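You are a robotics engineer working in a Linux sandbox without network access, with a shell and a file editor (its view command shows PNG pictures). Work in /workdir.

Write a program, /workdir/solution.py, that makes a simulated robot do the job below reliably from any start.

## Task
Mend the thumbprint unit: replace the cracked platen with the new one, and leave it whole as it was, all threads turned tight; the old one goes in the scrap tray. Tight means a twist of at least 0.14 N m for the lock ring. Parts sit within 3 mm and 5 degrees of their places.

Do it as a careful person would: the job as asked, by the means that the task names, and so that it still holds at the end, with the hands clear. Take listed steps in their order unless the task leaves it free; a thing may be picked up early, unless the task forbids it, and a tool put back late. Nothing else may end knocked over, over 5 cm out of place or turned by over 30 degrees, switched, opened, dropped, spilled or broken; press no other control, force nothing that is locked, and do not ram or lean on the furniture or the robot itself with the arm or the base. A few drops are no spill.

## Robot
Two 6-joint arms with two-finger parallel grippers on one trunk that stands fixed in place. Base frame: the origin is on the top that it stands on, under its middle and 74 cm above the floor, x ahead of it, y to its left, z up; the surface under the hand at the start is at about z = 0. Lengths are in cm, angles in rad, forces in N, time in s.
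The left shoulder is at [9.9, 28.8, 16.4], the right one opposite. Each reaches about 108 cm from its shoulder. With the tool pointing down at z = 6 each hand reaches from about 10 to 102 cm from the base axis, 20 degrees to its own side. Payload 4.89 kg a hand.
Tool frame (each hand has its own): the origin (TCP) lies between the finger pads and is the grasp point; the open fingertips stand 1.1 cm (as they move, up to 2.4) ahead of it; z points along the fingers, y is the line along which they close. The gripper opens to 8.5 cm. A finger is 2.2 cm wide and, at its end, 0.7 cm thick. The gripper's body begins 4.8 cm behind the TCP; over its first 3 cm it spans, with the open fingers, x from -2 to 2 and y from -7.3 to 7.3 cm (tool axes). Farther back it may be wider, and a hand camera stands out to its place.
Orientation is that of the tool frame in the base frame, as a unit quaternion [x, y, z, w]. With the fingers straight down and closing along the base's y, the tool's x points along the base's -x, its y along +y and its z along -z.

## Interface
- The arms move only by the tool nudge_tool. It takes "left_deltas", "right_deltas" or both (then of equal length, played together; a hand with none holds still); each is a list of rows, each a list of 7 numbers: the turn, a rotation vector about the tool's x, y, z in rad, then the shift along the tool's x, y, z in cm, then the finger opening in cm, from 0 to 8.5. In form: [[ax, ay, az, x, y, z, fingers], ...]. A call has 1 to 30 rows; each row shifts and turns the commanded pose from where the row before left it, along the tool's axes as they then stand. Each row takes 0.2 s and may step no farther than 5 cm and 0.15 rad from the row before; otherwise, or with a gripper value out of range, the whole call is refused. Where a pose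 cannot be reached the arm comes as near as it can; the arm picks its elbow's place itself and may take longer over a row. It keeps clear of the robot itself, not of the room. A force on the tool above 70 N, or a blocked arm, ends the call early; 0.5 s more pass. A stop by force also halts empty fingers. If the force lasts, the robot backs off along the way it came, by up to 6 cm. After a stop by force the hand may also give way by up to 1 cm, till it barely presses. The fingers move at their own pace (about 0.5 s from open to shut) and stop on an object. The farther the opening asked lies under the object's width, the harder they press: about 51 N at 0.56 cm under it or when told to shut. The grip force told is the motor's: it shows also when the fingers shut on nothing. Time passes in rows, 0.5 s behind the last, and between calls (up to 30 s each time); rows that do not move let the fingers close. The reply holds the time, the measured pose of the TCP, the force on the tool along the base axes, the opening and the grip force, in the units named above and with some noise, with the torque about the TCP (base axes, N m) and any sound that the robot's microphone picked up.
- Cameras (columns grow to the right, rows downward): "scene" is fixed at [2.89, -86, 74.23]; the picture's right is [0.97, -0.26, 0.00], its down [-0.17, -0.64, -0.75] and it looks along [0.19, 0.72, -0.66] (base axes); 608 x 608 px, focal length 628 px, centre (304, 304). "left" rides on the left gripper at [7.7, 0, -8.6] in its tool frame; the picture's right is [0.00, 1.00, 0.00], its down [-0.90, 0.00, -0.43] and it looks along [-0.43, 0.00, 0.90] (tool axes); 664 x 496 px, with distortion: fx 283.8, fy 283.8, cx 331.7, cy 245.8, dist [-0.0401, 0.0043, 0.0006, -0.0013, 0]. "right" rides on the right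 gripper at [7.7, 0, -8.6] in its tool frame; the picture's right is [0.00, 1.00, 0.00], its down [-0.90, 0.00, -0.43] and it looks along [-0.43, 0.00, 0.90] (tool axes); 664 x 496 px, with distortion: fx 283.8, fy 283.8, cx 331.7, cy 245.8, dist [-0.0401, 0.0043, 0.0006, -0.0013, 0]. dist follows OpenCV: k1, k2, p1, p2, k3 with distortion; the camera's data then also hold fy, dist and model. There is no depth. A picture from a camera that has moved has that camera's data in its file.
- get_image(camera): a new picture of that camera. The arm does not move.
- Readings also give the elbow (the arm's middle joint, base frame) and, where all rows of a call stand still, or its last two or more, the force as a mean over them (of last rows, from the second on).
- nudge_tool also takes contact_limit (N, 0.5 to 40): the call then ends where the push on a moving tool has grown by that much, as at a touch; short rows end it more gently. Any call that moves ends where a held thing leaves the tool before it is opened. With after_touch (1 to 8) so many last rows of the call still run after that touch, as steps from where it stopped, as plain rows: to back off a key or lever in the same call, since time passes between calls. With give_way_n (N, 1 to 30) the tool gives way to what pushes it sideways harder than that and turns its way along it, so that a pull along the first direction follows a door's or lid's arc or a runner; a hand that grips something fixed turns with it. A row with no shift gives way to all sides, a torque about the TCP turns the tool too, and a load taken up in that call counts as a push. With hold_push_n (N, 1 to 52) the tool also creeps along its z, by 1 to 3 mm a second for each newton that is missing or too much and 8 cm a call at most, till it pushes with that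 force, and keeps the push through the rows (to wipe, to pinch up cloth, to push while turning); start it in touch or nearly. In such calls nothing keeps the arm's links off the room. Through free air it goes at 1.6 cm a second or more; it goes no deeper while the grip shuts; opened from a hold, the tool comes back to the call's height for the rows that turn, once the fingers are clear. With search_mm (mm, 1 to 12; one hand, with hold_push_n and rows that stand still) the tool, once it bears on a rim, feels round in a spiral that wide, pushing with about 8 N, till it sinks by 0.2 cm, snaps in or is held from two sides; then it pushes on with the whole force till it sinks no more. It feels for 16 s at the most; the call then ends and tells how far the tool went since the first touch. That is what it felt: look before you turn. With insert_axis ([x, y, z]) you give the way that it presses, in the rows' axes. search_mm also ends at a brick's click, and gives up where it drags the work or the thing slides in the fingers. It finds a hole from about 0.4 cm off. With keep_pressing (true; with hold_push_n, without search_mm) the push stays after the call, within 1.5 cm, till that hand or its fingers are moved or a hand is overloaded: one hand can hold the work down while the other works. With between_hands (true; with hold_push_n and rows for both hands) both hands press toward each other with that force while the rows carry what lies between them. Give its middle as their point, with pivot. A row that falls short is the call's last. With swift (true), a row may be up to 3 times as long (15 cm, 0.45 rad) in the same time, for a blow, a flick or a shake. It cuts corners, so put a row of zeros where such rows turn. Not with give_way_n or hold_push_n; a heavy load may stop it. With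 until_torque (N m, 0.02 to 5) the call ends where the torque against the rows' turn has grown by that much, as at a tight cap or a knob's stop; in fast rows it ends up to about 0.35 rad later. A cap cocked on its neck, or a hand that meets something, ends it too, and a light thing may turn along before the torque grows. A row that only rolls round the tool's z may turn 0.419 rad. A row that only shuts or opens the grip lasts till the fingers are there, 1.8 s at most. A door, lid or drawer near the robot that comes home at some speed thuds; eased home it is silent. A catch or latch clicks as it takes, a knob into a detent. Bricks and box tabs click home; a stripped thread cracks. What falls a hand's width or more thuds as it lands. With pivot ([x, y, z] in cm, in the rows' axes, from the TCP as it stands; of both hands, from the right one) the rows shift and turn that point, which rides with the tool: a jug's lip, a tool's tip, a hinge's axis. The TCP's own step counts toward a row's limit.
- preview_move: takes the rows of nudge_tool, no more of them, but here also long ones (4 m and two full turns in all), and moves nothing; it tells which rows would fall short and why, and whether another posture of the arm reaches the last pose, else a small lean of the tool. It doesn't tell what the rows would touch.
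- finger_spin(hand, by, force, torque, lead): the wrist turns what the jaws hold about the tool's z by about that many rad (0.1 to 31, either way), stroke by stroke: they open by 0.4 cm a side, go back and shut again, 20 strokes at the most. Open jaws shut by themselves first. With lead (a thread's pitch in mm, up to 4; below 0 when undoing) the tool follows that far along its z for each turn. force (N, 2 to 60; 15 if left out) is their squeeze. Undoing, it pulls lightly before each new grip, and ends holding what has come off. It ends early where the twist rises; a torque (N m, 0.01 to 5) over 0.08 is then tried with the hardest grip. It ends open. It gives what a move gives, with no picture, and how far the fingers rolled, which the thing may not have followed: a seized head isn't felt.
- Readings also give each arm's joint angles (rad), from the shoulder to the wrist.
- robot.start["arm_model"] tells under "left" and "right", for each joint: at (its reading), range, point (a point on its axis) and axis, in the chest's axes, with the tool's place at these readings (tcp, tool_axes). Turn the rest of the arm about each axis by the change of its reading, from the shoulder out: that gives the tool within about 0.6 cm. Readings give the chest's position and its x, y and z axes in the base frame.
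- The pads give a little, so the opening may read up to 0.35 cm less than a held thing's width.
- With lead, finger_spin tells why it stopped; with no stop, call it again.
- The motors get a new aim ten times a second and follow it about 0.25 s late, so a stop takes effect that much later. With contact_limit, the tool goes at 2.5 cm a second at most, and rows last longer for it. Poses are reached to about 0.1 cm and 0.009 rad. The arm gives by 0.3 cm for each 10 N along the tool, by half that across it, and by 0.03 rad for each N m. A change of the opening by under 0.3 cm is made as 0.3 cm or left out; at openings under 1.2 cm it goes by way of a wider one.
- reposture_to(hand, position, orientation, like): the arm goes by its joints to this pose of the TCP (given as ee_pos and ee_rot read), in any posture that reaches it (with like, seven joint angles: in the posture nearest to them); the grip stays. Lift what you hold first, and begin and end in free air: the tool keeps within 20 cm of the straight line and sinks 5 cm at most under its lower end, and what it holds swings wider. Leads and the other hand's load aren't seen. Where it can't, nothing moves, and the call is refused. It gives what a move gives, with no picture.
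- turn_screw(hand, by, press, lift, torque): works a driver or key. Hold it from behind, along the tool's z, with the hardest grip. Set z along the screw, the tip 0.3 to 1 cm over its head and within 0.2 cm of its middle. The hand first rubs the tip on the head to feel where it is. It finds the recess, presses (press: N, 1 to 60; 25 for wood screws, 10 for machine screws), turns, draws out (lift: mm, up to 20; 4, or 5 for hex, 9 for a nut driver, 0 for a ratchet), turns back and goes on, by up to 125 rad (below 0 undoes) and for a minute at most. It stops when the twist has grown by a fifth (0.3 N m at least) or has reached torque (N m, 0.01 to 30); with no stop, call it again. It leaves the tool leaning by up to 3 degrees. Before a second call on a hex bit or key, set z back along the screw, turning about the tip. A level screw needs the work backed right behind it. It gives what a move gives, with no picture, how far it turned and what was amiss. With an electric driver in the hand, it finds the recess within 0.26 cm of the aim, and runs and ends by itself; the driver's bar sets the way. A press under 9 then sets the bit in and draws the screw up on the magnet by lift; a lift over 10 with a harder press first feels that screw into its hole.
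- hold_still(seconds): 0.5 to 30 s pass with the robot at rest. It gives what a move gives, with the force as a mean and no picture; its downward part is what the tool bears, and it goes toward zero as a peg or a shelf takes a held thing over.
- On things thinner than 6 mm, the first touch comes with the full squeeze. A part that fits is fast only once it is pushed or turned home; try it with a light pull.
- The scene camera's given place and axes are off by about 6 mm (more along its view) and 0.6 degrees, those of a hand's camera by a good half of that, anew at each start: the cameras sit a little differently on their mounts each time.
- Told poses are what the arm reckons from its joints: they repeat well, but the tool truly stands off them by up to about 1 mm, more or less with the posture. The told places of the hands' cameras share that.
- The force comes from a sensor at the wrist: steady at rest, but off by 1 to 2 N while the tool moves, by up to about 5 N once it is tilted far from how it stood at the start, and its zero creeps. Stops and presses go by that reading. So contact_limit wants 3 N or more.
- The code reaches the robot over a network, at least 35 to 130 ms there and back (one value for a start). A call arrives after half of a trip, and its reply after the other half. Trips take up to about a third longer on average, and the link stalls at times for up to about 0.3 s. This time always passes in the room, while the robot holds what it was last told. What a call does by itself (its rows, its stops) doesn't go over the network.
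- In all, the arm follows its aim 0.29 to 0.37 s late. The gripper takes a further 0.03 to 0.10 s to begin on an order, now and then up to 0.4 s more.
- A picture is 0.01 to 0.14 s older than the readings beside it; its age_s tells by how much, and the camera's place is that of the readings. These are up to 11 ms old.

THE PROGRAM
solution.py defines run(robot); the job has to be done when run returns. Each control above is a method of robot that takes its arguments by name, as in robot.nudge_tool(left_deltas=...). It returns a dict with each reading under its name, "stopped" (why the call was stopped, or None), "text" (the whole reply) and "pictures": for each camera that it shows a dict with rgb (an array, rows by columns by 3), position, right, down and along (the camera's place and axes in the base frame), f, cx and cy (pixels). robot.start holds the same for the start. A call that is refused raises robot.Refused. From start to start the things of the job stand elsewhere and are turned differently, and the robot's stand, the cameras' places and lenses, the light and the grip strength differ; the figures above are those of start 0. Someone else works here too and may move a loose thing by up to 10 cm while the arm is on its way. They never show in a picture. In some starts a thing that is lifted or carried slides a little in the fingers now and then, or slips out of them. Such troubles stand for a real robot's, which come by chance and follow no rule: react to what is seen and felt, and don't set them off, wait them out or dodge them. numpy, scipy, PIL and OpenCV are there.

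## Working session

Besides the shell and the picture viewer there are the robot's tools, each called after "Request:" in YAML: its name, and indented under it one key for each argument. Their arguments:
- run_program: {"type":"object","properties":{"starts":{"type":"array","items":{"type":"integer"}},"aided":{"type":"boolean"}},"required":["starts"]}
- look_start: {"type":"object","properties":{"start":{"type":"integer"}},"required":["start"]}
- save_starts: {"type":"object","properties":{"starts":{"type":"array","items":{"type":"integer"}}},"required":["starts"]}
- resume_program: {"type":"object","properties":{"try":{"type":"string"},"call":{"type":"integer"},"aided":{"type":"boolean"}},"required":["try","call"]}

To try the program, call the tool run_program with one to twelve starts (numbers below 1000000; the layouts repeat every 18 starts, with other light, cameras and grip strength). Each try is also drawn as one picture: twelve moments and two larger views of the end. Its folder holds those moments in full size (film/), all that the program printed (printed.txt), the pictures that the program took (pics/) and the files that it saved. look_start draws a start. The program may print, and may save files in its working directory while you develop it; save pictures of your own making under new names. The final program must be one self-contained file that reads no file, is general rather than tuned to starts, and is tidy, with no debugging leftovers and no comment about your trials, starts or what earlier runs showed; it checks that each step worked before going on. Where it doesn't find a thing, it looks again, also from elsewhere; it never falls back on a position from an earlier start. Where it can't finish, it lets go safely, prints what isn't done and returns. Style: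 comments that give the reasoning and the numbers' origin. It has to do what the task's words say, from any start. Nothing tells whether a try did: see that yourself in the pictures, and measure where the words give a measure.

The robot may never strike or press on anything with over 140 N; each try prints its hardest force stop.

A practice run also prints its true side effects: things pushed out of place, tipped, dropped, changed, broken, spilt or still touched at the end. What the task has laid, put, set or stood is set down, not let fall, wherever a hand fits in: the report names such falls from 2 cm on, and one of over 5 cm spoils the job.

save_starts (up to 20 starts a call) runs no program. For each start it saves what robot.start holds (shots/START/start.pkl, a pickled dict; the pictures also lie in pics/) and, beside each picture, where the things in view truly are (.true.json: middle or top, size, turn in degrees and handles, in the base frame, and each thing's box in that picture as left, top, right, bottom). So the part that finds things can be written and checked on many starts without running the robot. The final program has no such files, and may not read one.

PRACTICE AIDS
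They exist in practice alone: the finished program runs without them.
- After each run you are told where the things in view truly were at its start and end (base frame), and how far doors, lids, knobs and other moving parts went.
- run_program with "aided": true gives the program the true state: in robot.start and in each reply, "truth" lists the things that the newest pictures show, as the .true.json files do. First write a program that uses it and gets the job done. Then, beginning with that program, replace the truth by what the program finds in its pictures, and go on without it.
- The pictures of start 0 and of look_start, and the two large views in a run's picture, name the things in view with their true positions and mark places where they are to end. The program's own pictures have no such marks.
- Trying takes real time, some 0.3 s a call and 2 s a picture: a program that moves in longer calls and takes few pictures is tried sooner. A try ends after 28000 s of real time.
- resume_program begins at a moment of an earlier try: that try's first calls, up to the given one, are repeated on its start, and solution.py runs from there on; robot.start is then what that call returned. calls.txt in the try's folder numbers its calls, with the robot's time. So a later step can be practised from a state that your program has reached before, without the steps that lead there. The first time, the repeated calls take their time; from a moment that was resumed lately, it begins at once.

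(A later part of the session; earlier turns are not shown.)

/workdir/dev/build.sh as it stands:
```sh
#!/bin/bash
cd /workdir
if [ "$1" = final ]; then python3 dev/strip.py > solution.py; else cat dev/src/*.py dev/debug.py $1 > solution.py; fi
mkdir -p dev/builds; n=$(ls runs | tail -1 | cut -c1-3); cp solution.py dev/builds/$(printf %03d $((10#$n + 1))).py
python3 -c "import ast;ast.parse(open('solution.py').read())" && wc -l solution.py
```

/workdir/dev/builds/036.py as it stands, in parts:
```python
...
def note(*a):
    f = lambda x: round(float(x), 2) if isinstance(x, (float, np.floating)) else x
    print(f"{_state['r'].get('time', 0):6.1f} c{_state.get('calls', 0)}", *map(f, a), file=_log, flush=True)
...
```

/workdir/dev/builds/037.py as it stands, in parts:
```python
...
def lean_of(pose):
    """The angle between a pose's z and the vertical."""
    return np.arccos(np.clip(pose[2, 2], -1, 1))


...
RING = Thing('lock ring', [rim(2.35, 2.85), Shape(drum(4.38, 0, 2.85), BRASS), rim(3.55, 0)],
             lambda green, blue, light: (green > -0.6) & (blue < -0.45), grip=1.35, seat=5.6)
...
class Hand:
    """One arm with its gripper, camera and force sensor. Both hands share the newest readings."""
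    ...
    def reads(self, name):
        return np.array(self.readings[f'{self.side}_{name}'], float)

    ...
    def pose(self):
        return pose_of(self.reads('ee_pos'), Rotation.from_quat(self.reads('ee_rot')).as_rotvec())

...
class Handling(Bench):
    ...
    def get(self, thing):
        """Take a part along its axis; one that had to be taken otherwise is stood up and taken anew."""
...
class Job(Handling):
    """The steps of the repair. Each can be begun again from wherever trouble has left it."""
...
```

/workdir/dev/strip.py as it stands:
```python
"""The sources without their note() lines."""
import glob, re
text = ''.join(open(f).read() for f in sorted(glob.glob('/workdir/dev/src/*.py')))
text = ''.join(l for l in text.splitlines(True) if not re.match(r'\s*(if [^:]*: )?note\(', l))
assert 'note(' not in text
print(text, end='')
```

```bash
cd /workdir && grep -h -i "rock\|lift_off\|pull" runs/03[2-6]_start*/log.txt | head -40; sed -n 1,60p runs/035_start140/log.txt 2>/dev/null | cut -c1-200; ls runs | tail -30
```

```text
  70.5 c69 pull 0.01 [ 0.  -0.2 -0.6]
  70.5 c69 pull 0.01 [ 0.  -0.2 -0.6]
 186.1 c154 pull 0.01 [-0.1  0.  -1.5]
 186.1 c154 pull 0.01 [-0.1  0.  -1.5]
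 216.2 c177 pull 0.01 [-0.4  0.3 -1.3]
 216.2 c177 pull 0.01 [-0.4  0.3 -1.3]
 305.7 c235 pull 0.01 [-0.1  0.3 -0.8]
 305.7 c235 pull 0.01 [-0.1  0.3 -0.8]
 340.4 c259 pull 0.01 [-0.4 -0.2 -0.8]
 340.4 c259 pull 0.01 [-0.4 -0.2 -0.8]
 415.1 c328 pull 0.01 [-0.2  0.4  0.1]
 415.1 c328 pull 0.01 [-0.2  0.4  0.1]
 503.0 c407 pull 0.01 [-0.2  0.  -1.6]
 503.0 c407 pull 0.01 [-0.2  0.  -1.6]
 760.4 c626 pull 0.01 [-0.5  0.  -0.8]
 760.4 c626 pull 0.01 [-0.5  0.  -0.8]
  80.4 c70 pull 0.01 [  1.1   1.6 -12.3]
  82.8 c71 pull 0.01 [ 0.2  0.  -0.7]
 201.4 c150 pull 0.01 [-0.1  0.2 -1.4]
 201.4 c150 pull 0.01 [-0.1  0.2 -1.4]
 235.3 c173 pull 0.01 [-0.1  0.3 -0.9]
 235.3 c173 pull 0.01 [-0.1  0.3 -0.9]
 341.9 c234 pull 0.01 [-0.2  0.2 -0.5]
 341.9 c234 pull 0.01 [-0.2  0.2 -0.5]
 478.6 c349 pull 0.01 [-0.2  0.1 -0.1]
 478.6 c349 pull 0.01 [-0.2  0.1 -0.1]
 563.2 c416 pull 0.01 [-0.3 -0.2 -2. ]
 563.2 c416 pull 0.01 [-0.3 -0.2 -2. ]
 855.8 c641 pull 0.01 [-0.2 -0.2 -0.6]
 855.8 c641 pull 0.01 [-0.2 -0.2 -0.6]
  68.1 c66 pull 0.01 [  2.    3.1 -13.6]
  70.4 c67 pull 0.01 [ 0.2 -0.3 -0.7]
 186.9 c151 pull 0.01 [-0.1  0.6 -0.6]
 186.9 c151 pull 0.01 [-0.1  0.6 -0.6]
 216.8 c174 pull 0.01 [-0.4 -0.6 -1.7]
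 216.8 c174 pull 0.01 [-0.4 -0.6 -1.7]
 305.4 c233 pull 0.01 [ 0.1 -0.1 -0.1]
 305.4 c233 pull 0.01 [ 0.1 -0.1 -0.1]
 372.6 c294 pull 0.01 [ 0.1 -0.2 -0.4]
 372.6 c294 pull 0.01 [ 0.1 -0.2 -0.4]
   0.0 c0 STEP find the things
   8.8 c5   v000 l [32.01 15.98 34.09] -0.0 unit14.7,-8.9,0.0/y-95 plat27.7,-9.3,0.0 ring14.7,-8.9,5.6 guid14.7,-8.9,5.0/y-95 old14.7,-8.9,5.5 tray22.0,14.0,0.0
   8.8 c6   v001 r [ 31.91 -16.07  34.07] 0.0 unit14.7,-8.9,0.0/y-95 plat27.7,-9.3,0.0 ring14.7,-8.9,5.6 guid14.7,-8.9,5.0/y-95 old14.7,-8.9,5.5 tray22.0,14.0,0.0
  14.5 c9   v002 l [20.03 15.98 34.  ] -0.0 unit14.7,-8.9,0.0/y-95 plat27.7,-9.3,0.0 ring14.7,-8.9,5.6 guid14.7,-8.9,5.0/y-95 old14.7,-8.9,5.5 tray22.0,14.0,0.0
  14.5 c10   v003 r [ 20.02 -16.04  33.98] -0.0 unit14.7,-8.9,0.0/y-95 plat27.7,-9.3,0.0 ring14.7,-8.9,5.6 guid14.7,-8.9,5.0/y-95 old14.7,-8.9,5.5 tray22.0,14.0,0.0
  19.9 c12 STEP measure the unit
  19.9 c13 chose 27 0.19 [14.19 -9.03 22.  ] 0.93 0.0
  23.3 c17   v004 r [14.14 -9.   22.03] 0.92 unit14.7,-8.9,0.0/y-95 plat27.7,-9.3,0.0 ring14.7,-8.9,5.6 guid14.7,-8.9,5.0/y-95 old14.7,-8.9,5.5 tray22.0,14.0,0.0
  23.3 c17 find unit [14.57 -9.26] 85.11 0.89
  23.3 c18 chose 27 0.46 [14.57 -9.26 13.  ] -1.39 0.0
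  29.1 c22   v005 r [14.56 -9.31 13.05] -1.39 unit14.7,-8.9,0.0/y-95 plat27.7,-9.3,0.0 ring14.7,-8.9,5.6 guid14.7,-8.9,5.0/y-95 old14.7,-8.9,5.5 tray22.0,14.0,0.0
  29.1 c23 chose 24 0.3 [14.57 -9.26 13.  ] 0.11 0.0
  33.4 c27   v006 r [14.53 -9.32 13.  ] 0.11 unit14.7,-8.9,0.0/y-95 plat27.7,-9.3,0.0 ring14.7,-8.9,5.6 guid14.7,-8.9,5.0/y-95 old14.7,-8.9,5.5 tray22.0,14.0,0.0
  33.4 c28 chose 27 0.32 [14.57 -9.26 13.  ] 1.71 0.0
  37.8 c32   v007 r [14.58 -9.26 12.99] 1.71 unit14.7,-8.9,0.0/y-95 plat27.7,-9.3,0.0 ring14.7,-8.9,5.6 guid14.7,-8.9,5.0/y-95 old14.7,-8.9,5.5 tray22.0,14.0,0.0
  37.8 c33 chose 27 0.3 [14.57 -9.26 13.  ] 3.21 0.0
  42.0 c37   v008 r [14.58 -9.22 12.98] 3.21 unit14.7,-8.9,0.0/y-95 plat27.7,-9.3,0.0 ring14.7,-8.9,5.6 guid14.7,-8.9,5.0/y-95 old14.7,-8.9,5.5 tray22.0,14.0,0.0
  42.0 c38 chose 27 0.0 [14.57 -9.26 19.  ] 3.21 0.0
  44.4 c41   v009 r [14.57 -9.31 19.02] 3.21 unit14.7,-8.9,0.0/y-95 plat27.7,-9.3,0.0 ring14.7,-8.9,5.6 guid14.7,-8.9,5.0/y-95 old14.7,-8.9,5.5 tray22.0,14.0,0.0
  44.4 c42 chose 27 0.3 [14.57 -9.26 19.  ] 1.71 0.0
  48.6 c46   v010 r [14.57 -9.32 19.  ] 1.71 unit14.7,-8.9,0.0/y-95 plat27.7,-9.3,0.0 ring14.7,-8.9,5.6 guid14.7,-8.9,5.0/y-95 old14.7,-8.9,5.5 tray22.0,14.0,0.0
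  48.6 c47 chose 24 0.32 [14.57 -9.26 19.  ] 0.11 0.0
  53.1 c51   v011 r [14.58 -9.29 19.04] 0.11 unit14.7,-8.9,0.0/y-95 plat27.7,-9.3,0.0 ring14.7,-8.9,5.6 guid14.7,-8.9,5.0/y-95 old14.7,-8.9,5.5 tray22.0,14.0,0.0
  53.1 c52 chose 27 0.3 [14.57 -9.26 19.  ] -1.39 0.0
  57.3 c56   v012 r [14.59 -9.29 19.02] -1.39 unit14.7,-8.9,0.0/y-95 plat27.7,-9.3,0.0 ring14.7,-8.9,5.6 guid14.7,-8.9,5.0/y-95 old14.7,-8.9,5.5 tray22.0,14.0,0.0
  57.3 c56 calibrated [ 0.    0.18 -0.03 -0.01  0.01  0.  ] 0.98
  57.3 c56 STEP take off the finger guide
  57.3 c57 chose 28 1.38 [14.66 -8.89  8.4 ] -1.66 0.0
  59.4 c60   v013 r [14.58 -8.85 12.88] -1.66 unit14.7,-8.9,0.0/y-95 plat27.7,-9.3,0.0 ring14.7,-8.9,5.6 guid14.7,-8.9,5.0/y-95 old14.7,-8.9,5.5 tray22.0,14.0,0.0
  59.4 c60 see unit [14.65 -8.89] 85.06 1.96 [1.0]
  69.7 c67 closed finger guide 5.47 [-0.1  0.   0.4]
  69.7 c68   v014 r [14.66 -8.83  8.34] -1.66 unit14.7,-8.9,0.0/y-95 plat27.7,-9.3,0.0 ring14.7,-8.9,5.6 guid14.7,-8.9,5.0/y-95 old14.7,-8.9,5.5 tray22.0,14.0,0.0
  69.7 c68 held finger guide [-0.06  0.02 -0.  ] 0.08
  69.7 c69    SOUND heard pop [-0.5, 0.5, -0.6] [-0.3, -0.3, 0.1]
  71.2 c69 pull 0.01 [-0.2  0.1 -0.8]
  71.2 c69 pull 0.01 [-0.2  0.1 -0.8]
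  73.7 c71 chose 348 3.42 [ 26.99 -19.88   3.34] -1.66 0.0
  78.5 c75   v015 r [ 26.93 -19.91   7.87] -1.66 unit14.7,-8.9,0.0/y-95 plat27.7,-9.3,0.0 ring14.7,-8.9,5.6 guid27.0,-20.0,4.5/y-95 old14.7,-8.9,5.5 tray22.0,14.0,0.0
  78.5 c75 held finger guide [-0.  0.  0.] 0.08
  84.3 c76 set finger guide [ 27.   -19.96   0.  ] -0.01
  87.3 c78 STEP undo the lock ring
  87.3 c79 chose 94 1.21 [14.65 -8.89  8.75] -1.66 0.0
  92.0 c84   v016 r [14.65 -8.9  12.39] -1.66 unit14.7,-8.9,0.0/y-95 plat27.7,-9.3,0.0 ring14.7,-8.9,5.6 guid27.0,-20.0,0.0/y-95 old14.7,-8.9,5.5 tray22.0,14.0,0.0
  92.0 c84 see unit [14.65 -8.88] 85.04 1.96 [1.0]
 101.8 c91 closed lock ring 4.39 [0.3 0.  0.6]
 101.8 c92   v017 r [14.64 -8.91  8.74] -1.66 unit14.7,-8.9,0.0/y-95 plat27.7,-9.3,0.0 ring14.7,-8.9,5.6 guid27.0,-20.0,0.0/y-95 old14.7,-8.9,5.5 tray22.0,14.0,0.0
 101.8 c92 held lock ring [-0.03  0.02  0.  ] 0.08
 105.5 c97   v018 r [14.63 -8.91  8.73] -1.59 unit14.7,-8.9,0.0/y-95 plat27.7,-9.3,0.0 ring14.7,-8.9,5.6 guid27.0,-20.0,0.0/y-95 old14.7,-8.9,5.5 tray22.0,14.0,0.0
 105.5 c97 see unit [14.63 -8.91] 85.13 1.97 [1.0]
 107.3 c98 closed lock ring 4.39 [0.  0.2 0.1]
 107.3 c99   v019 r [14.63 -8.91  8.74] -1.59 unit14.7,-8.9,0.0/y-95 plat27.7,-9.3,0.0 ring14.7,-8.9,5.6 guid27.0,-20.0,0.0/y-95 old14.7,-8.9,5.5 tray22.0,14.0,0.0
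 107.3 c99 held lock ring [-0.01  0.02 -0.  ] 0.08
 110.6 c102 pressed [0.   0.   0.49] [-2.3  -3.7  14.7  -0.08  0.08  0.  ]
 113.9 c103 loosened [-5.1  -2.2  12.8  -0.05  0.1  -0.03]
 116.2 c105 drawn [-2.1   2.3  -4.9   0.06  0.01 -0.02]
 121.8 c107 rolled [-0.5   0.6  -3.    0.   -0.07  0.01] 5.63
 128.8 c113   v020 r [14.69 -8.96  8.74] -1.59 unit14.7,-8.9,0.0/y-95 plat27.7,-9.3,0.0 ring14.7,-8.9,5.7 guid27.0,-20.0,0.0/y-95 old14.7,-8.9,5.5 tray22.0,14.0,0.0
 128.8 c113 see unit [14.63 -8.95] 85.15 1.97 [1.0]
 134.9 c118 closed lock ring 4.37 [ 0.3 -0.2  0. ]
 134.9 c119   v021 r [14.63 -8.95  8.75] -1.58 unit14.7,-8.9,0.0/y-95 plat27.7,-9.3,0.0 ring14.7,-8.9,5.7 guid27.0,-20.0,0.0/y-95 old14.7,-8.9,5.5 tray22.0,14.0,0.0
035_start141
035_start142
035_start143
035_start144
035_start145
035_start146
036_start147
036_start148
036_start149
036_start150
036_start151
036_start152
036_start153
036_start154
036_start155
036_start156
036_start157
036_start158
037_start201
037_start202
037_start203
037_start204
037_start205
037_start206
037_start207
037_start208
037_start209
037_start210
037_start211
037_start212
```

```bash
cd /workdir && for f in runs/0*_start*/log.txt; do awk -v f=$(dirname $f | cut -d/ -f2) '/STEP take off the finger/{on=1} /STEP undo/{on=0} on&&/ pull /{s=s" | "$4" "$(NF)} END{if(s!="")print f, s}' $f; done | tr -d ']' | awk '{print}' | tail -130
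cat > dev/spy_lift.py <<'E'

_play = Hand.play
def _p(self, rows, **o):
    before = self.pose
    try: return _play(self, rows, **o)
    finally:
        note('   play', len(rows), np.sum(rows, axis=0), 'z', round(self.pose[2, 3], 3), self.pose[:2, 3], 'lean', round(np.pi - lean_of(self.pose), 3), 'raw', self.reads('force'), self.reads('moment'), 'gap', self.reads('finger_gap'), self.opening)
Hand.play = _p
_sa = Job.set_aside
def _s(self, thing):
    if thing is RING: raise SystemError('enough')
    return _sa(self, thing)
Job.set_aside = _s
Job.recover = lambda self, t: (_ for _ in ()).throw(SystemError('enough'))
E
dev/build.sh dev/spy_lift.py
```

```text
017_start0  | 0.01 -10.9 | 0.01 0.1
017_start4  | 0.01 -10.9 | 0.01 0.1
017_start9  | 0.01 -9.5 | 0.01 -13.2 | 0.03 -11.2 | 0.03 -12.7 | 0.04  | 0.04 -14.1 | 0.06 -14.2 | 0.06 -14.4 | 0.08 -14.4 | 0.08 -13.2 | 0.01 -12.3 | 0.01 -0.2
022_start0  | 0.01 -11.7 | 0.01 -0.6 | 0.01 -1.5
022_start1  | 0.01 -11.5 | 0.01 -0.7
022_start10  | 0.01 1.4
022_start11  | 0.01 -12.3 | 0.01 -0.9
022_start12  | 0.01 -12.4 | 0.01 -0.1 | 0.01 -0.8
022_start2  | 0.01 -11.3 | 0.01 -0.6
022_start3  | 0.01  | 0.01 -2.2
022_start5  | 0.01 -10.6 | 0.01 -0.9
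022_start6  | 0.01 -12.4 | 0.01 -1.7
022_start7  | 0.01 -11.2 | 0.01 -0.4
022_start8  | 0.01 -2.1
022_start9  | 0.01 -11.4 | 0.01 -0.6
027_start10  | 0.01 -12.2 | 0.01 -16.7 | 0.03  | 0.03 -19.1 | 0.04 -19.2 | 0.04 -18.8 | 0.06 -19.1 | 0.06 -18.9 | 0.08 -18.9 | 0.08 -18.9
027_start11  | 0.01  | 0.01 -0.4
027_start12  | 0.01 -11.1 | 0.01 -0.8
027_start13  | 0.01 -10.8 | 0.01 -0.1
027_start14  | 0.01 -0.6
027_start15  | 0.01 -11.2 | 0.01 -0.7
027_start16  | 0.01 -11.4 | 0.01 -0.9
027_start17  | 0.01 -10.3 | 0.01 -0.1
027_start2  | 0.01 -11.6 | 0.01 -0.3
027_start5  | 0.01 -10.4 | 0.01 -1.2
027_start7  | 0.01 -0.3
027_start8  | 0.01 -0.3
031_start0  | 0.01 -11.2 | 0.01 -0.5
031_start1  | 0.01 -14.2 | 0.01 -0.3
031_start10  | 0.01 -12.2 | 0.01 
031_start11  | 0.01 -11.1 | 0.01 -0.3
031_start3  | 0.01 -11.3 | 0.01 -0.4
031_start4  | 0.01 -11.3 | 0.01 -1.3
031_start6  | 0.01 -10.5 | 0.01 0.2
031_start9  | 0.01 -11.3 | 0.01 0.2
032_start101  | 0.01 -0.6 | 0.01 -0.6
032_start102  | 0.01 -12.3 | 0.01 -0.7
032_start103  | 0.01 -13.6 | 0.01 -0.7
032_start104  | 0.01 -0.6 | 0.01 -0.6
032_start105  | 0.01 -12.9 | 0.01 -0.8
032_start106  | 0.01 -11.8 | 0.01 -0.9
032_start107  | 0.01 -13.1 | 0.01 -0.7
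032_start108  | 0.01 -11.1 | 0.01 -0.4
032_start109  | 0.01  | 0.01 -0.4
032_start110  | 0.01 0.1 | 0.01 0.1
032_start111  | 0.01 -12.3 | 0.01 -1.4
032_start3  | 0.01 -11.8 | 0.01 -0.5
033_start112  | 0.01  | 0.01 -0.1
033_start113  | 0.01  | 0.01 -0.4
033_start114  | 0.01  | 0.01 -1.6
033_start115  | 0.01 -11.7 | 0.01 0.1
033_start116  | 0.01 -12.2 | 0.01 -16.6 | 0.03 -0.5 | 0.03 -0.5
033_start117  | 0.01 -11.7 | 0.01 -0.8
033_start118  | 0.01 -12.1 | 0.01 -16.4 | 0.03 -0.9 | 0.03 -0.9
033_start119  | 0.01 -11.2 | 0.01 -0.2 | 0.01 -0.5 | 0.01 -0.5
033_start120  | 0.01 -0.8 | 0.01 -0.8
033_start122  | 0.01  | 0.01 -0.6
033_start123  | 0.01 -0.2 | 0.01 -0.2
034_start124  | 0.01 -11.5 | 0.01 -0.9
034_start125  | 0.01 -11.2 | 0.01 -0.5 | 0.01 -0.8 | 0.01 -0.8
034_start126  | 0.01 -11.1 | 0.01 -0.3 | 0.01 -0.6 | 0.01 -0.6
034_start127  | 0.01 -11.3 | 0.01 -0.6 | 0.01 -0.6 | 0.01 -0.6
034_start128  | 0.01 -11.8 | 0.01 -0.3
034_start129  | 0.01 -12.4 | 0.01 -17.2 | 0.03  | 0.03 
034_start130  | 0.01 -12.4 | 0.01 -0.4
034_start131  | 0.01 -11.1 | 0.01 -1.5
034_start132  | 0.01 -11.3 | 0.01 -1.7
034_start133  | 0.01 -0.7 | 0.01 -0.7
034_start134  | 0.01 -10.3 | 0.01 -1.4
034_start135  | 0.01  | 0.01 -0.6
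035_start124  | 0.01 -14.2 | 0.01 -0.4
035_start136  | 0.01 -11.5 | 0.01 -0.3
035_start137  | 0.01 -11.5 | 0.01 -0.3
035_start138  | 0.01 -10.8 | 0.01 -0.9
035_start139  | 0.01 -10.7 | 0.01 0.2
035_start140  | 0.01 -0.8 | 0.01 -0.8
035_start141  | 0.01 -12.9 | 0.01 -0.3
035_start142  | 0.01 -11.1 | 0.01 -0.7
035_start143  | 0.01 -11.3 | 0.01 -1.2
035_start144  | 0.01 -12.5 | 0.01 -16.4 | 0.03 -0.6 | 0.03 -0.6
035_start145  | 0.01 -11.5 | 0.01 -0.9
035_start146  | 0.01 -11.8 | 0.01 -0.2
036_start147  | 0.01 -11.7 | 0.01 -0.6
036_start148  | 0.01 -12.7 | 0.01 -0.6
036_start149  | 0.01  | 0.01 -0.1
036_start150  | 0.01  | 0.01  | 0.03 -0.5 | 0.03 -0.5
036_start151  | 0.01 -14.3 | 0.01 -0.2
036_start152  | 0.01 -11.1 | 0.01 -11.1 | 0.03 -0.6 | 0.03 -0.6
036_start153  | 0.01 -11.4 | 0.01 -11.4 | 0.03 -0.8 | 0.03 -0.8
036_start154  | 0.01 -11.9 | 0.01 -11.9 | 0.03 -19.1 | 0.03 -18.8 | 0.04 -0.3 | 0.04 -0.3
036_start155  | 0.01 -15.3 | 0.01 -15.3 | 0.03 -19.8 | 0.03 -19.4 | 0.04 0.1 | 0.04 0.1
036_start156  | 0.01 -11.1 | 0.01 -0.6
036_start157  | 0.01 -0.6 | 0.01 -0.6
036_start158  | 0.01 -15.6 | 0.01 -0.9
1655 solution.py
```

Request:
run_program:
  starts: [210]
  aided: true

```text
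start 210: the program ran to its end; ended at 118 s after 91 calls; force stops 0; side effects: none; picture: runs/038_start210/film.png
truly, at the start (base frame, cm): thumbprint unit middle [13.4, 6.8, 3.2], turned -106.0 degrees; platen middle [28.7, 1.8, 1.6], turned 12.0 degrees; finger guide middle [13.4, 6.8, 6.9], turned -106.0 degrees; cracked platen middle [13.4, 6.8, 7.1], turned -106.0 degrees; scrap tray top [22.0, 29.0, 0.4], turned -90.0 degrees; scrap tray middle [22.0, 29.0, 1.4], turned -90.0 degrees
truly, at the end (base frame, cm): thumbprint unit middle [13.5, 6.7, 3.2], turned -106.0 degrees; platen middle [28.7, 1.8, 1.6], turned 12.0 degrees; lock ring middle [13.5, 6.7, 7.0], turned -106.0 degrees; finger guide middle [19.1, -9.0, 1.9], turned -106.0 degrees; cracked platen middle [13.5, 6.8, 7.1], turned -106.0 degrees; scrap tray top [22.0, 29.0, 0.4], turned -90.0 degrees; leaflet middle [42.7, -32.8, 13.3], turned -77.0 degrees; scrap tray middle [22.0, 29.0, 1.4], turned -90.0 degrees
CRASH SystemError('enough')
time 118.2 calls 91 pics 18
```

```bash
cd /workdir && sed -n '/STEP take off/,$p' runs/038_start210/log.txt | cut -c1-230 | head -60; grep -n "STEP take off" -A30 runs/036_start155/log.txt | cut -c1-200
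```

```text
  64.3 c57 STEP take off the finger guide
  64.3 c58 chose 18 [13.42  6.82  8.4 ] -0.28 0.0
  67.5 c60    play 8 [-0.    0.   -0.88  0.45 -0.48  6.25] z 12.9 [13.41  6.87] lean 0.0 raw [0.  0.  0.2] [0.01 0.   0.01] gap 7.2 7.2
  67.5 c61   v013 r [13.41  6.87 12.9 ] -0.29 unit13.4,6.8,0.0/y-106 plat28.7,1.8,0.0 ring13.4,6.8,5.6 guid13.4,6.8,5.0/y-106 old13.4,6.8,5.5 tray22.0,29.0,0.0
  67.5 c61 see unit [13.43  6.82] 73.77 1.8 [0.88]
  68.8 c62    play 2 [-0.    0.   -0.01 -0.03 -0.04  1.05] z 11.85 [13.37  6.79] lean 0.01 raw [-0.4  0.4 -0.1] [-0.05 -0.06  0.  ] gap 7.2 7.2
  72.0 c63    play 12 [ 0.   -0.   -0.   -0.07  0.05  3.45] z 8.33 [13.5   6.75] lean 0.01 raw [0.  0.5 1.1] [-0.06  0.    0.02] gap 7.2 7.2
  73.1 c64    play 2 [-0.   -0.01 -0.    0.09  0.04 -0.07] z 8.41 [13.48  6.84] lean 0.0 raw [0.4 0.  0. ] [-0.01  0.07  0.  ] gap 7.2 7.2
  74.3 c65    play 2 [ 0.    0.    0.01  0.04 -0.04  0.01] z 8.39 [13.4   6.81] lean 0.0 raw [0.3 0.2 0.6] [-0.04  0.04  0.  ] gap 7.2 7.2
  76.2 c66    play 1 [0. 0. 0. 0. 0. 0.] z 8.42 [13.4   6.79] lean 0.0 raw [0.  0.3 0.3] [-0.05  0.01  0.  ] gap 5.47 0
  76.2 c66 closed finger guide 5.47 [-0.3  0.1 -0.3]
  76.2 c67   v014 r [13.4   6.79  8.42] -0.29 unit13.4,6.8,0.0/y-106 plat28.7,1.8,0.0 ring13.4,6.8,5.6 guid13.4,6.8,5.0/y-106 old13.4,6.8,5.5 tray22.0,29.0,0.0
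  76.2 c67 held finger guide [-0.02  0.01 -0.  ] -0.08
  77.9 c68    play 4 [-0.    0.   -0.   -0.    0.   -0.45] z 8.42 [13.4   6.79] lean 0.0 raw [  0.7   2.  -12.5] [-0.02  0.    0.  ] gap 5.47 0
  77.9 c68 pull 0.01 [  0.4   1.8 -13.1]
  80.2 c69    play 8 [-0.    0.   -0.   -0.    0.   -0.08] z 8.42 [13.4   6.79] lean 0.0 raw [  0.1   1.1 -16.6] [-0.01 -0.03  0.  ] gap 5.47 0
  80.2 c69 pull 0.01 [ -0.2   0.9 -17.2]
  82.6 c70    play 8 [ 0.    0.    0.   -0.    0.   -0.08] z 8.43 [13.43  6.78] lean 0.0 raw [ -0.9   0.5 -17.9] [-0.04 -0.03  0.01] gap 5.47 0
  84.6 c71    play 1 [0. 0. 0. 0. 0. 0.] z 8.43 [13.43  6.79] lean 0.0 raw [-0.1  0.8 -0.5] [-0.1  -0.01  0.  ] gap 7.28 7.2
  86.5 c72    play 1 [0. 0. 0. 0. 0. 0.] z 8.45 [13.42  6.77] lean 0.0 raw [-0.2  0.9 -0.1] [-0.11 -0.01  0.  ] gap 5.47 0
  86.5 c72 closed finger guide 5.47 [-0.1  0.1  0.4]
  86.5 c73   v015 r [13.42  6.77  8.45] -0.29 unit13.4,6.7,0.0/y-106 plat28.7,1.8,0.0 ring13.4,6.7,5.6 guid13.4,6.7,5.0/y-106 old13.4,6.7,5.5 tray22.0,29.0,0.0
  86.5 c73 held finger guide [0.01 0.01 0.  ] -0.19
  88.2 c74    play 4 [ 0.   -0.    0.   -0.    0.   -0.45] z 8.88 [13.43  6.78] lean 0.0 raw [  0.    0.  -19.2] [ 0.01  0.01 -0.01] gap 5.47 0
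  88.2 c74 pull 0.03 [  0.1  -0.8 -18.7]
  90.5 c75    play 8 [-0.   -0.    0.   -0.    0.   -0.08] z 9.59 [13.39  6.82] lean 0.0 raw [  0.2  -0.1 -19. ] [ 0.02  0.03 -0.02] gap 5.47 0
  90.5 c75 pull 0.03 [  0.3  -0.9 -18.5]
  92.9 c76    play 8 [ 0.   -0.   -0.    0.    0.   -0.08] z 9.61 [13.35  6.79] lean 0.0 raw [ -0.5   0.  -18.8] [ 0.02 -0.05 -0.01] gap 5.47 0
  94.1 c77    play 2 [-0.    0.    0.   -0.05  0.01  1.19] z 8.46 [13.44  6.78] lean 0.0 raw [  0.6  -0.2 -16.4] [-0.1   0.05  0.01] gap 5.47 0
  95.2 c78    play 1 [0. 0. 0. 0. 0. 0.] z 8.44 [13.46  6.83] lean 0.0 raw [0.1 0.6 0.6] [-0.08  0.02 -0.01] gap 7.24 7.2
  97.3 c79    play 1 [0. 0. 0. 0. 0. 0.] z 8.45 [13.44  6.77] lean 0.0 raw [-1.7 -2.9  1.5] [-0.03 -0.01  0.  ] gap 5.47 0
  97.3 c79 closed finger guide 5.47 [-1.8 -3.5  0.9]
  97.3 c80   v016 r [13.44  6.77  8.45] -0.29 unit13.5,6.7,0.0/y-106 plat28.7,1.8,0.0 ring13.5,6.7,5.6 guid13.5,6.7,5.0/y-106 old13.5,6.7,5.5 tray22.0,29.0,0.0
  97.3 c80 held finger guide [-0.  0.  0.] -0.23
  99.0 c81    play 4 [ 0.   -0.    0.   -0.   -0.   -0.45] z 8.45 [13.44  6.77] lean 0.0 raw [ -1.9  -1.6 -10.4] [ 0.01 -0.06 -0.01] gap 5.47 0
  99.0 c81 pull 0.04 [ -2.   -2.2 -11. ]
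  99.0 c82    SOUND heard pop [0.0, 0.4, -1.2] [0.1, 0.3, -0.1]
 101.3 c82    play 8 [ 0.   -0.    0.   -0.   -0.   -0.08] z 8.92 [13.42  6.77] lean 0.0 raw [ 0.   0.4 -1.2] [-0.05  0.01 -0.01] gap 5.47 0
 101.3 c82 pull 0.04 [-0.1 -0.2 -1.8]
 103.9 c83    play 9 [-0.   -0.   -0.    0.    0.02 -4.73] z 13.68 [13.46  6.83] lean 0.0 raw [-0.2  0.5 -1.5] [-0.08 -0.02 -0.02] gap 5.47 0
 103.9 c84 chose 330 [18.96 -8.99  3.43] -0.29 0.0
 107.4 c86    play 10 [  0.    -0.    -0.    -9.75 -13.62   0.01] z 13.71 [18.95 -8.91] lean 0.01 raw [ 0.2  0.4 -0.1] [-0.05  0.03 -0.02] gap 5.47 0
 109.0 c87    play 4 [-0.    0.    0.   -0.01 -0.06  5.78] z 7.95 [19.03 -9.03] lean 0.0 raw [0.2 0.  0.1] [0.01 0.02 0.01] gap 5.47 0
 109.0 c88   v017 r [19.03 -9.03  7.95] -0.29 unit13.5,6.7,0.0/y-106 plat28.7,1.8,0.0 ring13.5,6.7,5.6 guid19.0,-9.1,4.5/y-106 old13.5,6.8,5.5 tray22.0,29.0,0.0
 109.0 c88 held finger guide [0. 0. 0.] -0.23
 115.0 c89    play 34 [ 0.   -0.   -0.    0.02 -0.02  6.71] z 3.4 [19.05 -9.01] lean 0.0 raw [-0.1  0.3  0.4] [-0.05 -0.05  0.02] gap 5.47 0
 115.0 c89 set finger guide [19.09 -9.02 -0.03] -0.03
 116.2 c90    play 1 [0. 0. 0. 0. 0. 0.] z 3.4 [19.05 -9.01] lean 0.0 raw [-0.2  0.1  0. ] [-0.02 -0.02  0.01] gap 7.28 7.2
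 118.2 c91    play 6 [ 0.    0.   -0.   -0.02  0.   -6.  ] z 9.41 [18.98 -9.08] lean 0.0 raw [ 0.  -0.2 -1.5] [ 0.02  0.   -0.01] gap 7.28 7.2
 118.2 c91 STEP undo the lock ring
 118.2 c91 CRASH Traceback (most recent call last):
  File "solution.py", line 1637, in run
    try: _run(_Spy(robot))
         ~~~~^^^^^^^^^^^^^
  File "solution.py", line 1585, in run
    if job.attempt(step):
       ~~~~~~~~~~~^^^^^^
  File "solution.py", line 1549, in attempt
    step()
    ~~~~^^
27:  59.0 c56 STEP take off the finger guide
28-  59.0 c57 chose 21 [ 31.6  -13.32   8.4 ] -1.21 0.0
29-  61.6 c60   v013 r [ 31.62 -13.34  12.87] -1.21 unit31.6,-13.3,0.0/y-69 plat23.5,-36.3,0.0 ring31.6,-13.3,5.6 guid31.6,-13.3,5.0/y-69 old31.6,-13.3,5.5 tray27.0,19.0,0.0
30-  61.6 c60 see unit [ 31.61 -13.3 ] 110.9 1.61 [1.0]
31-  72.2 c67 closed finger guide 5.47 [-3.  -2.1  0.8]
32-  72.2 c68   v014 r [ 31.58 -13.37   8.37] -1.21 unit31.6,-13.3,0.0/y-69 plat23.5,-36.3,0.0 ring31.6,-13.3,5.6 guid31.6,-13.3,5.0/y-69 old31.6,-13.3,5.5 tray27.0,19.0,0.0
33-  72.2 c68 held finger guide [-0.05 -0.01 -0.  ] 0.03
34-  73.9 c69 pull 0.01 [ -2.2  -2.  -15.3]
35-  73.9 c69 pull 0.01 [ -2.2  -2.  -15.3]
36-  77.7 c71 closed finger guide 5.47 [ 0.   0.  -0.2]
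37-  77.7 c72   v015 r [ 31.58 -13.36   8.41] -1.21 unit31.6,-13.3,0.0/y-69 plat23.5,-36.3,0.0 ring31.6,-13.3,5.6 guid31.6,-13.3,5.0/y-69 old31.6,-13.3,5.5 tray27.0,19.0,0.0
38-  77.7 c72 held finger guide [ 0.01 -0.01  0.  ] -0.04
39-  79.3 c73 pull 0.03 [ -0.3   0.7 -19.8]
40-  81.6 c74 pull 0.03 [ -0.1   0.7 -19.4]
41-  83.9 c76    SOUND heard pop [-0.7, -0.2, 0.5] [-0.7, 0.1, -0.7]
42-  89.8 c79 closed finger guide 5.47 [-0.3  0.6  0.7]
43-  89.8 c80   v016 r [ 31.6  -13.4    8.57] -1.21 unit31.6,-13.3,0.0/y-69 plat23.5,-36.3,0.0 seal31.6,-13.3,7.3 ring31.6,-13.3,5.6 guid31.6,-13.3,5.1/y-69 old31.6,-13.3,5.5 tray27.0,19.0,0.0
44-  89.8 c80 held finger guide [-0.01 -0.01  0.  ] -0.13
45-  91.5 c81 pull 0.04 [0.2 0.6 0.1]
46-  91.5 c81 pull 0.04 [0.2 0.6 0.1]
47-  94.2 c83 chose 348 [48.01 -9.98  3.43] -1.21 0.0
48-  99.1 c87   v017 r [ 48.   -10.04   7.98] -1.21 unit31.6,-13.3,0.0/y-69 plat23.5,-36.3,0.0 ring31.6,-13.3,5.6 guid48.0,-10.0,4.6/y-69 old31.6,-13.3,5.5 tray27.0,19.0,0.0
49-  99.1 c87 held finger guide [0.01 0.   0.  ] -0.13
50- 105.1 c88 set finger guide [ 48.07 -10.05   0.  ] -0.01
51- 108.2 c90 STEP undo the lock ring
52- 108.2 c91 chose 97 [ 31.61 -13.3    8.75] -1.21 0.0
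53- 113.0 c96   v018 r [ 31.64 -13.28  12.48] -1.2 unit31.6,-13.3,0.0/y-69 plat23.5,-36.3,0.0 ring31.6,-13.3,5.6 guid48.1,-10.0,0.0/y-69 old31.6,-13.3,5.5 tray27.0,19.0,0.0
54- 113.0 c96 see unit [ 31.58 -13.35] 110.99 1.74 [1.0]
55- 119.9 c100 closed lock ring 4.4 [0.2 0.2 0.1]
56- 119.9 c101   v019 r [ 31.58 -13.35   8.77] -1.21 unit31.6,-13.3,0.0/y-69 plat23.5,-36.3,0.0 seal31.6,-13.3,7.3 ring31.6,-13.3,5.6 guid48.1,-10.0,0.0/y-69 old31.6,-13.3,5.5 tray27.0,19.0,0.0
57- 119.9 c101 held lock ring [-0.01 -0.    0.  ] 0.1
```

```bash
cd /workdir && cat > solution.py <<'E'
def run(robot):
    s = robot.start
    print({k: s[k] for k in s if k.startswith('right_') and 'joint' not in k and 'elbow' not in k or k in ('time', 'stopped', 'heard')})
E
```

```text
(no output)
```

Request:
resume_program:
  try: "037_start210"
  call: 77

```text
start 210: the program ran to its end; ended at 94 s after 0 calls; force stops 0; side effects: tr guide is still touched; picture: runs/039_start210/film.png
truly, at the start (base frame, cm): thumbprint unit middle [13.4, 6.8, 3.2], turned -106.0 degrees; platen middle [28.7, 1.8, 1.6], turned 12.0 degrees; finger guide middle [13.4, 6.8, 6.9], turned -106.0 degrees; cracked platen middle [13.4, 6.8, 7.1], turned -106.0 degrees; scrap tray top [22.0, 29.0, 0.4], turned -90.0 degrees; scrap tray middle [22.0, 29.0, 1.4], turned -90.0 degrees
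truly, at the end (base frame, cm): thumbprint unit middle [13.4, 6.8, 4.3], turned -106.0 degrees; platen middle [28.7, 1.8, 1.6], turned 12.0 degrees; lock ring middle [13.4, 6.8, 8.2], turned -106.0 degrees; finger guide middle [13.4, 6.8, 8.1], turned -106.0 degrees; cracked platen middle [13.4, 6.8, 8.3], turned -106.0 degrees; scrap tray top [22.0, 29.0, 0.4], turned -90.0 degrees; scrap tray middle [22.0, 29.0, 1.4], turned -90.0 degrees
{'stopped': None, 'time': 93.6, 'right_ee_pos': [13.45, 6.77, 9.6], 'right_ee_rot': [0.143, 0.99, 0.002, 0.002], 'right_force': [-0.4, 0.2, -19.1], 'right_moment': [-0.03, -0.05, -0.02], 'right_finger_gap': 5.47, 'right_finger_force': 41.6}
```

Request:
resume_program:
  try: "037_start210"
  call: 78

```text
start 210: the program ran to its end; ended at 95 s after 0 calls; force stops 0; side effects: tr guide is still touched; picture: runs/040_start210/film.png
truly, at the start (base frame, cm): thumbprint unit middle [13.4, 6.8, 3.2], turned -106.0 degrees; platen middle [28.7, 1.8, 1.6], turned 12.0 degrees; finger guide middle [13.4, 6.8, 6.9], turned -106.0 degrees; cracked platen middle [13.4, 6.8, 7.1], turned -106.0 degrees; scrap tray top [22.0, 29.0, 0.4], turned -90.0 degrees; scrap tray middle [22.0, 29.0, 1.4], turned -90.0 degrees
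truly, at the end (base frame, cm): thumbprint unit middle [13.4, 6.7, 3.2], turned -106.0 degrees; platen middle [28.7, 1.8, 1.6], turned 12.0 degrees; lock ring middle [13.4, 6.7, 7.0], turned -106.0 degrees; finger guide middle [13.5, 6.8, 7.6], turned -106.0 degrees; cracked platen middle [13.4, 6.7, 7.1], turned -106.0 degrees; scrap tray top [22.0, 29.0, 0.4], turned -90.0 degrees; scrap tray middle [22.0, 29.0, 1.4], turned -90.0 degrees
{'stopped': None, 'time': 94.7, 'right_ee_pos': [13.49, 6.85, 9.06], 'right_ee_rot': [0.139, 0.99, -0.002, 0.0], 'right_force': [0.4, 0.6, -0.5], 'right_moment': [-0.08, 0.05, 0.0], 'right_finger_gap': 5.47, 'right_finger_force': 41.8, 'heard': 'pop'}
```

Request:
resume_program:
  try: "037_start210"
  call: 80

```text
start 210: the program ran to its end; ended at 97 s after 0 calls; force stops 0; side effects: tr guide is still touched; picture: runs/041_start210/film.png
truly, at the start (base frame, cm): thumbprint unit middle [13.4, 6.8, 3.2], turned -106.0 degrees; platen middle [28.7, 1.8, 1.6], turned 12.0 degrees; finger guide middle [13.4, 6.8, 6.9], turned -106.0 degrees; cracked platen middle [13.4, 6.8, 7.1], turned -106.0 degrees; scrap tray top [22.0, 29.0, 0.4], turned -90.0 degrees; scrap tray middle [22.0, 29.0, 1.4], turned -90.0 degrees
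truly, at the end (base frame, cm): thumbprint unit middle [13.4, 6.7, 3.2], turned -106.0 degrees; platen middle [28.7, 1.8, 1.6], turned 12.0 degrees; lock ring middle [13.4, 6.7, 7.0], turned -106.0 degrees; finger guide middle [13.5, 6.8, 7.4], turned -106.0 degrees; cracked platen middle [13.4, 6.7, 7.1], turned -106.0 degrees; scrap tray top [22.0, 29.0, 0.4], turned -90.0 degrees; scrap tray middle [22.0, 29.0, 1.4], turned -90.0 degrees
{'stopped': None, 'time': 97.1, 'right_ee_pos': [13.49, 6.88, 8.84], 'right_ee_rot': [0.141, 0.99, -0.005, -0.001], 'right_force': [-0.6, -2.3, 26.9], 'right_moment': [-0.75, 0.13, 0.13], 'right_finger_gap': 5.47, 'right_finger_force': 41.9}
```

Request:
resume_program:
  try: "037_start210"
  call: 81

```text
start 210: the program ran to its end; ended at 100 s after 0 calls; force stops 0; side effects: none; picture: runs/042_start210/film.png
truly, at the start (base frame, cm): thumbprint unit middle [13.4, 6.8, 3.2], turned -106.0 degrees; platen middle [28.7, 1.8, 1.6], turned 12.0 degrees; finger guide middle [13.4, 6.8, 6.9], turned -106.0 degrees; cracked platen middle [13.4, 6.8, 7.1], turned -106.0 degrees; scrap tray top [22.0, 29.0, 0.4], turned -90.0 degrees; scrap tray middle [22.0, 29.0, 1.4], turned -90.0 degrees
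truly, at the end (base frame, cm): thumbprint unit middle [13.4, 6.7, 3.2], turned -106.0 degrees; platen middle [28.7, 1.8, 1.6], turned 12.0 degrees; lock ring middle [13.4, 6.7, 7.0], turned -106.0 degrees; finger guide middle [13.4, 6.7, 7.1], turned -107.0 degrees; cracked platen middle [13.4, 6.7, 7.1], turned -106.0 degrees; scrap tray top [22.0, 29.0, 0.4], turned -90.0 degrees; scrap tray middle [22.0, 29.0, 1.4], turned -90.0 degrees
{'stopped': None, 'time': 99.5, 'right_ee_pos': [13.49, 6.85, 9.38], 'right_ee_rot': [0.141, 0.99, -0.005, -0.001], 'right_force': [-0.2, -0.1, 0.5], 'right_mean force': [0.06, 0.17, 0.01], 'right_moment': [0.01, -0.01, 0.0], 'right_finger_gap': 7.28, 'right_finger_force': 0.0}
```

Request:
resume_program:
  try: "037_start210"
  call: 82

```text
start 210: the program ran to its end; ended at 101 s after 0 calls; force stops 0; side effects: tr guide is still touched; picture: runs/043_start210/film.png
truly, at the start (base frame, cm): thumbprint unit middle [13.4, 6.8, 3.2], turned -106.0 degrees; platen middle [28.7, 1.8, 1.6], turned 12.0 degrees; finger guide middle [13.4, 6.8, 6.9], turned -106.0 degrees; cracked platen middle [13.4, 6.8, 7.1], turned -106.0 degrees; scrap tray top [22.0, 29.0, 0.4], turned -90.0 degrees; scrap tray middle [22.0, 29.0, 1.4], turned -90.0 degrees
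truly, at the end (base frame, cm): thumbprint unit middle [13.4, 6.7, 3.2], turned -106.0 degrees; platen middle [28.7, 1.8, 1.6], turned 12.0 degrees; lock ring middle [13.4, 6.7, 7.0], turned -106.0 degrees; finger guide middle [13.4, 6.8, 7.1], turned -106.0 degrees; cracked platen middle [13.4, 6.7, 7.1], turned -106.0 degrees; scrap tray top [22.0, 29.0, 0.4], turned -90.0 degrees; scrap tray middle [22.0, 29.0, 1.4], turned -90.0 degrees
{'stopped': None, 'time': 101.3, 'right_ee_pos': [13.48, 6.8, 9.42], 'right_ee_rot': [0.141, 0.99, -0.008, -0.001], 'right_force': [-1.3, -2.6, 1.4], 'right_mean force': [-0.97, -2.43, 1.48], 'right_moment': [-0.04, 0.02, 0.0], 'right_finger_gap': 5.47, 'right_finger_force': 41.4}
```

Request:
resume_program:
  try: "037_start210"
  call: 84

```text
start 210: the program ran to its end; ended at 103 s after 0 calls; force stops 0; side effects: tr guide is still touched; picture: runs/044_start210/film.png
truly, at the start (base frame, cm): thumbprint unit middle [13.4, 6.8, 3.2], turned -106.0 degrees; platen middle [28.7, 1.8, 1.6], turned 12.0 degrees; finger guide middle [13.4, 6.8, 6.9], turned -106.0 degrees; cracked platen middle [13.4, 6.8, 7.1], turned -106.0 degrees; scrap tray top [22.0, 29.0, 0.4], turned -90.0 degrees; scrap tray middle [22.0, 29.0, 1.4], turned -90.0 degrees
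truly, at the end (base frame, cm): thumbprint unit middle [13.4, 6.7, 3.2], turned -106.0 degrees; platen middle [28.7, 1.8, 1.6], turned 12.0 degrees; lock ring middle [13.4, 6.7, 7.0], turned -106.0 degrees; finger guide middle [13.4, 6.7, 6.9], turned -106.0 degrees; cracked platen middle [13.4, 6.7, 7.1], turned -106.0 degrees; scrap tray top [22.0, 29.0, 0.4], turned -90.0 degrees; scrap tray middle [22.0, 29.0, 1.4], turned -90.0 degrees
{'stopped': None, 'time': 103.0, 'right_ee_pos': [13.44, 6.71, 9.1], 'right_ee_rot': [0.139, 0.99, 0.001, 0.0], 'right_force': [-0.5, -11.3, 37.9], 'right_moment': [-0.34, 0.11, 0.14], 'right_finger_gap': 5.47, 'right_finger_force': 41.9, 'heard': 'snap'}
```

```bash
cd /workdir && cat > /tmp/exp.py <<'E'
import numpy as np
PULL, AX, MAXR, STEP = %s
def run(robot):
    def go(rows, gap=0, **o):
        r = robot.nudge_tool(right_deltas=[[*map(float, x), gap] for x in rows], **o)
        return r
    S = np.zeros(6)
    r = go([S])
    piv = [0, 0, 3.4]
    def show(tag, r):
        print(tag, r['right_ee_pos'], r['right_force'], r['right_moment'], r['right_finger_gap'], r.get('heard') or '')
        return 'pop' in str(r.get('heard'))
    show('start', r)
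    if PULL:
        r = go([[0, 0, 0, 0, 0, -PULL / 3]] * 3 + [S])
        if show('pull', r): return
    a = 0
    while a < MAXR:
        a += STEP
        row = np.zeros(6); row[AX] = STEP
        r = go([row, S], pivot=piv)
        if show(f'rock {a:.3f}', r): return
E
python3 -c "print(open('/tmp/exp.py').read() % '0.45, 0, 0.08, 0.008')" > solution.py
```

```text
(no output)
```

Request:
resume_program:
  try: "037_start210"
  call: 68

```text
start 210: the program ran to its end; ended at 82 s after 4 calls; force stops 0; side effects: tr guide is still touched; picture: runs/045_start210/film.png
truly, at the start (base frame, cm): thumbprint unit middle [13.4, 6.8, 3.2], turned -106.0 degrees; platen middle [28.7, 1.8, 1.6], turned 12.0 degrees; finger guide middle [13.4, 6.8, 6.9], turned -106.0 degrees; cracked platen middle [13.4, 6.8, 7.1], turned -106.0 degrees; scrap tray top [22.0, 29.0, 0.4], turned -90.0 degrees; scrap tray middle [22.0, 29.0, 1.4], turned -90.0 degrees
truly, at the end (base frame, cm): thumbprint unit middle [13.4, 6.8, 3.2], turned -106.0 degrees; platen middle [28.7, 1.8, 1.6], turned 12.0 degrees; lock ring middle [13.4, 6.8, 7.0], turned -106.0 degrees; finger guide middle [13.4, 6.9, 7.4], turned -106.0 degrees; cracked platen middle [13.4, 6.8, 7.1], turned -106.0 degrees; scrap tray top [22.0, 29.0, 0.4], turned -90.0 degrees; scrap tray middle [22.0, 29.0, 1.4], turned -90.0 degrees
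start [13.44, 6.8, 8.42] [0.2, 0.2, 0.4] [-0.02, 0.03, 0.02] 5.47 
pull [13.44, 6.8, 8.42] [0.7, 1.5, -12.8] [0.03, -0.01, 0.02] 5.47 
rock 0.008 [13.45, 6.8, 8.42] [0.5, 1.3, -16.7] [0.18, -0.14, 0.03] 5.47 
rock 0.016 [13.48, 6.88, 8.89] [0.3, 0.3, 0.0] [-0.02, 0.04, 0.0] 5.47 pop
```

```bash
cd /workdir && python3 -c "print(open('/tmp/exp.py').read() % '0.2, 0, 0.08, 0.008')" > solution.py
```

```text
(no output)
```

Request:
resume_program:
  try: "037_start210"
  call: 68

```text
start 210: the program ran to its end; ended at 82 s after 4 calls; force stops 0; side effects: tr guide is still touched; picture: runs/046_start210/film.png
truly, at the start (base frame, cm): thumbprint unit middle [13.4, 6.8, 3.2], turned -106.0 degrees; platen middle [28.7, 1.8, 1.6], turned 12.0 degrees; finger guide middle [13.4, 6.8, 6.9], turned -106.0 degrees; cracked platen middle [13.4, 6.8, 7.1], turned -106.0 degrees; scrap tray top [22.0, 29.0, 0.4], turned -90.0 degrees; scrap tray middle [22.0, 29.0, 1.4], turned -90.0 degrees
truly, at the end (base frame, cm): thumbprint unit middle [13.4, 6.8, 3.2], turned -106.0 degrees; platen middle [28.7, 1.8, 1.6], turned 12.0 degrees; lock ring middle [13.4, 6.8, 7.0], turned -106.0 degrees; finger guide middle [13.5, 6.8, 7.3], turned -106.0 degrees; cracked platen middle [13.4, 6.8, 7.1], turned -106.0 degrees; scrap tray top [22.0, 29.0, 0.4], turned -90.0 degrees; scrap tray middle [22.0, 29.0, 1.4], turned -90.0 degrees
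start [13.44, 6.8, 8.4] [0.2, 0.2, 0.4] [-0.02, 0.03, 0.02] 5.47 
pull [13.44, 6.8, 8.4] [0.3, 0.8, -6.3] [0.01, 0.0, 0.02] 5.47 
rock 0.008 [13.44, 6.8, 8.4] [0.0, 0.5, -7.6] [0.14, -0.11, 0.03] 5.47 
rock 0.016 [13.45, 6.82, 8.63] [0.2, 0.0, 1.1] [-0.06, 0.05, -0.02] 5.47 pop
```

```bash
cd /workdir && python3 -c "print(open('/tmp/exp.py').read() % '0.45, 1, 0.08, 0.008')" > solution.py
```

```text
(no output)
```

Request:
resume_program:
  try: "037_start210"
  call: 68

```text
start 210: the program ran to its end; ended at 83 s after 5 calls; force stops 0; side effects: tr guide is still touched; picture: runs/047_start210/film.png
truly, at the start (base frame, cm): thumbprint unit middle [13.4, 6.8, 3.2], turned -106.0 degrees; platen middle [28.7, 1.8, 1.6], turned 12.0 degrees; finger guide middle [13.4, 6.8, 6.9], turned -106.0 degrees; cracked platen middle [13.4, 6.8, 7.1], turned -106.0 degrees; scrap tray top [22.0, 29.0, 0.4], turned -90.0 degrees; scrap tray middle [22.0, 29.0, 1.4], turned -90.0 degrees
truly, at the end (base frame, cm): thumbprint unit middle [13.4, 6.8, 3.2], turned -106.0 degrees; platen middle [28.7, 1.8, 1.6], turned 12.0 degrees; lock ring middle [13.4, 6.8, 7.0], turned -106.0 degrees; finger guide middle [13.5, 6.8, 7.4], turned -106.0 degrees; cracked platen middle [13.4, 6.8, 7.1], turned -106.0 degrees; scrap tray top [22.0, 29.0, 0.4], turned -90.0 degrees; scrap tray middle [22.0, 29.0, 1.4], turned -90.0 degrees
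start [13.44, 6.8, 8.4] [0.2, 0.2, 0.4] [-0.02, 0.03, 0.02] 5.47 
pull [13.44, 6.8, 8.4] [0.3, 1.7, -12.5] [0.02, -0.07, 0.02] 5.47 
rock 0.008 [13.45, 6.78, 8.41] [-1.5, 1.4, -13.1] [-0.1, -0.23, 0.05] 5.47 
rock 0.016 [13.46, 6.78, 8.42] [-0.4, 0.6, -13.4] [0.03, -0.4, 0.0] 5.47 
rock 0.024 [13.58, 6.78, 8.92] [-0.6, 0.0, -1.3] [0.0, -0.08, -0.03] 5.47 pop
```

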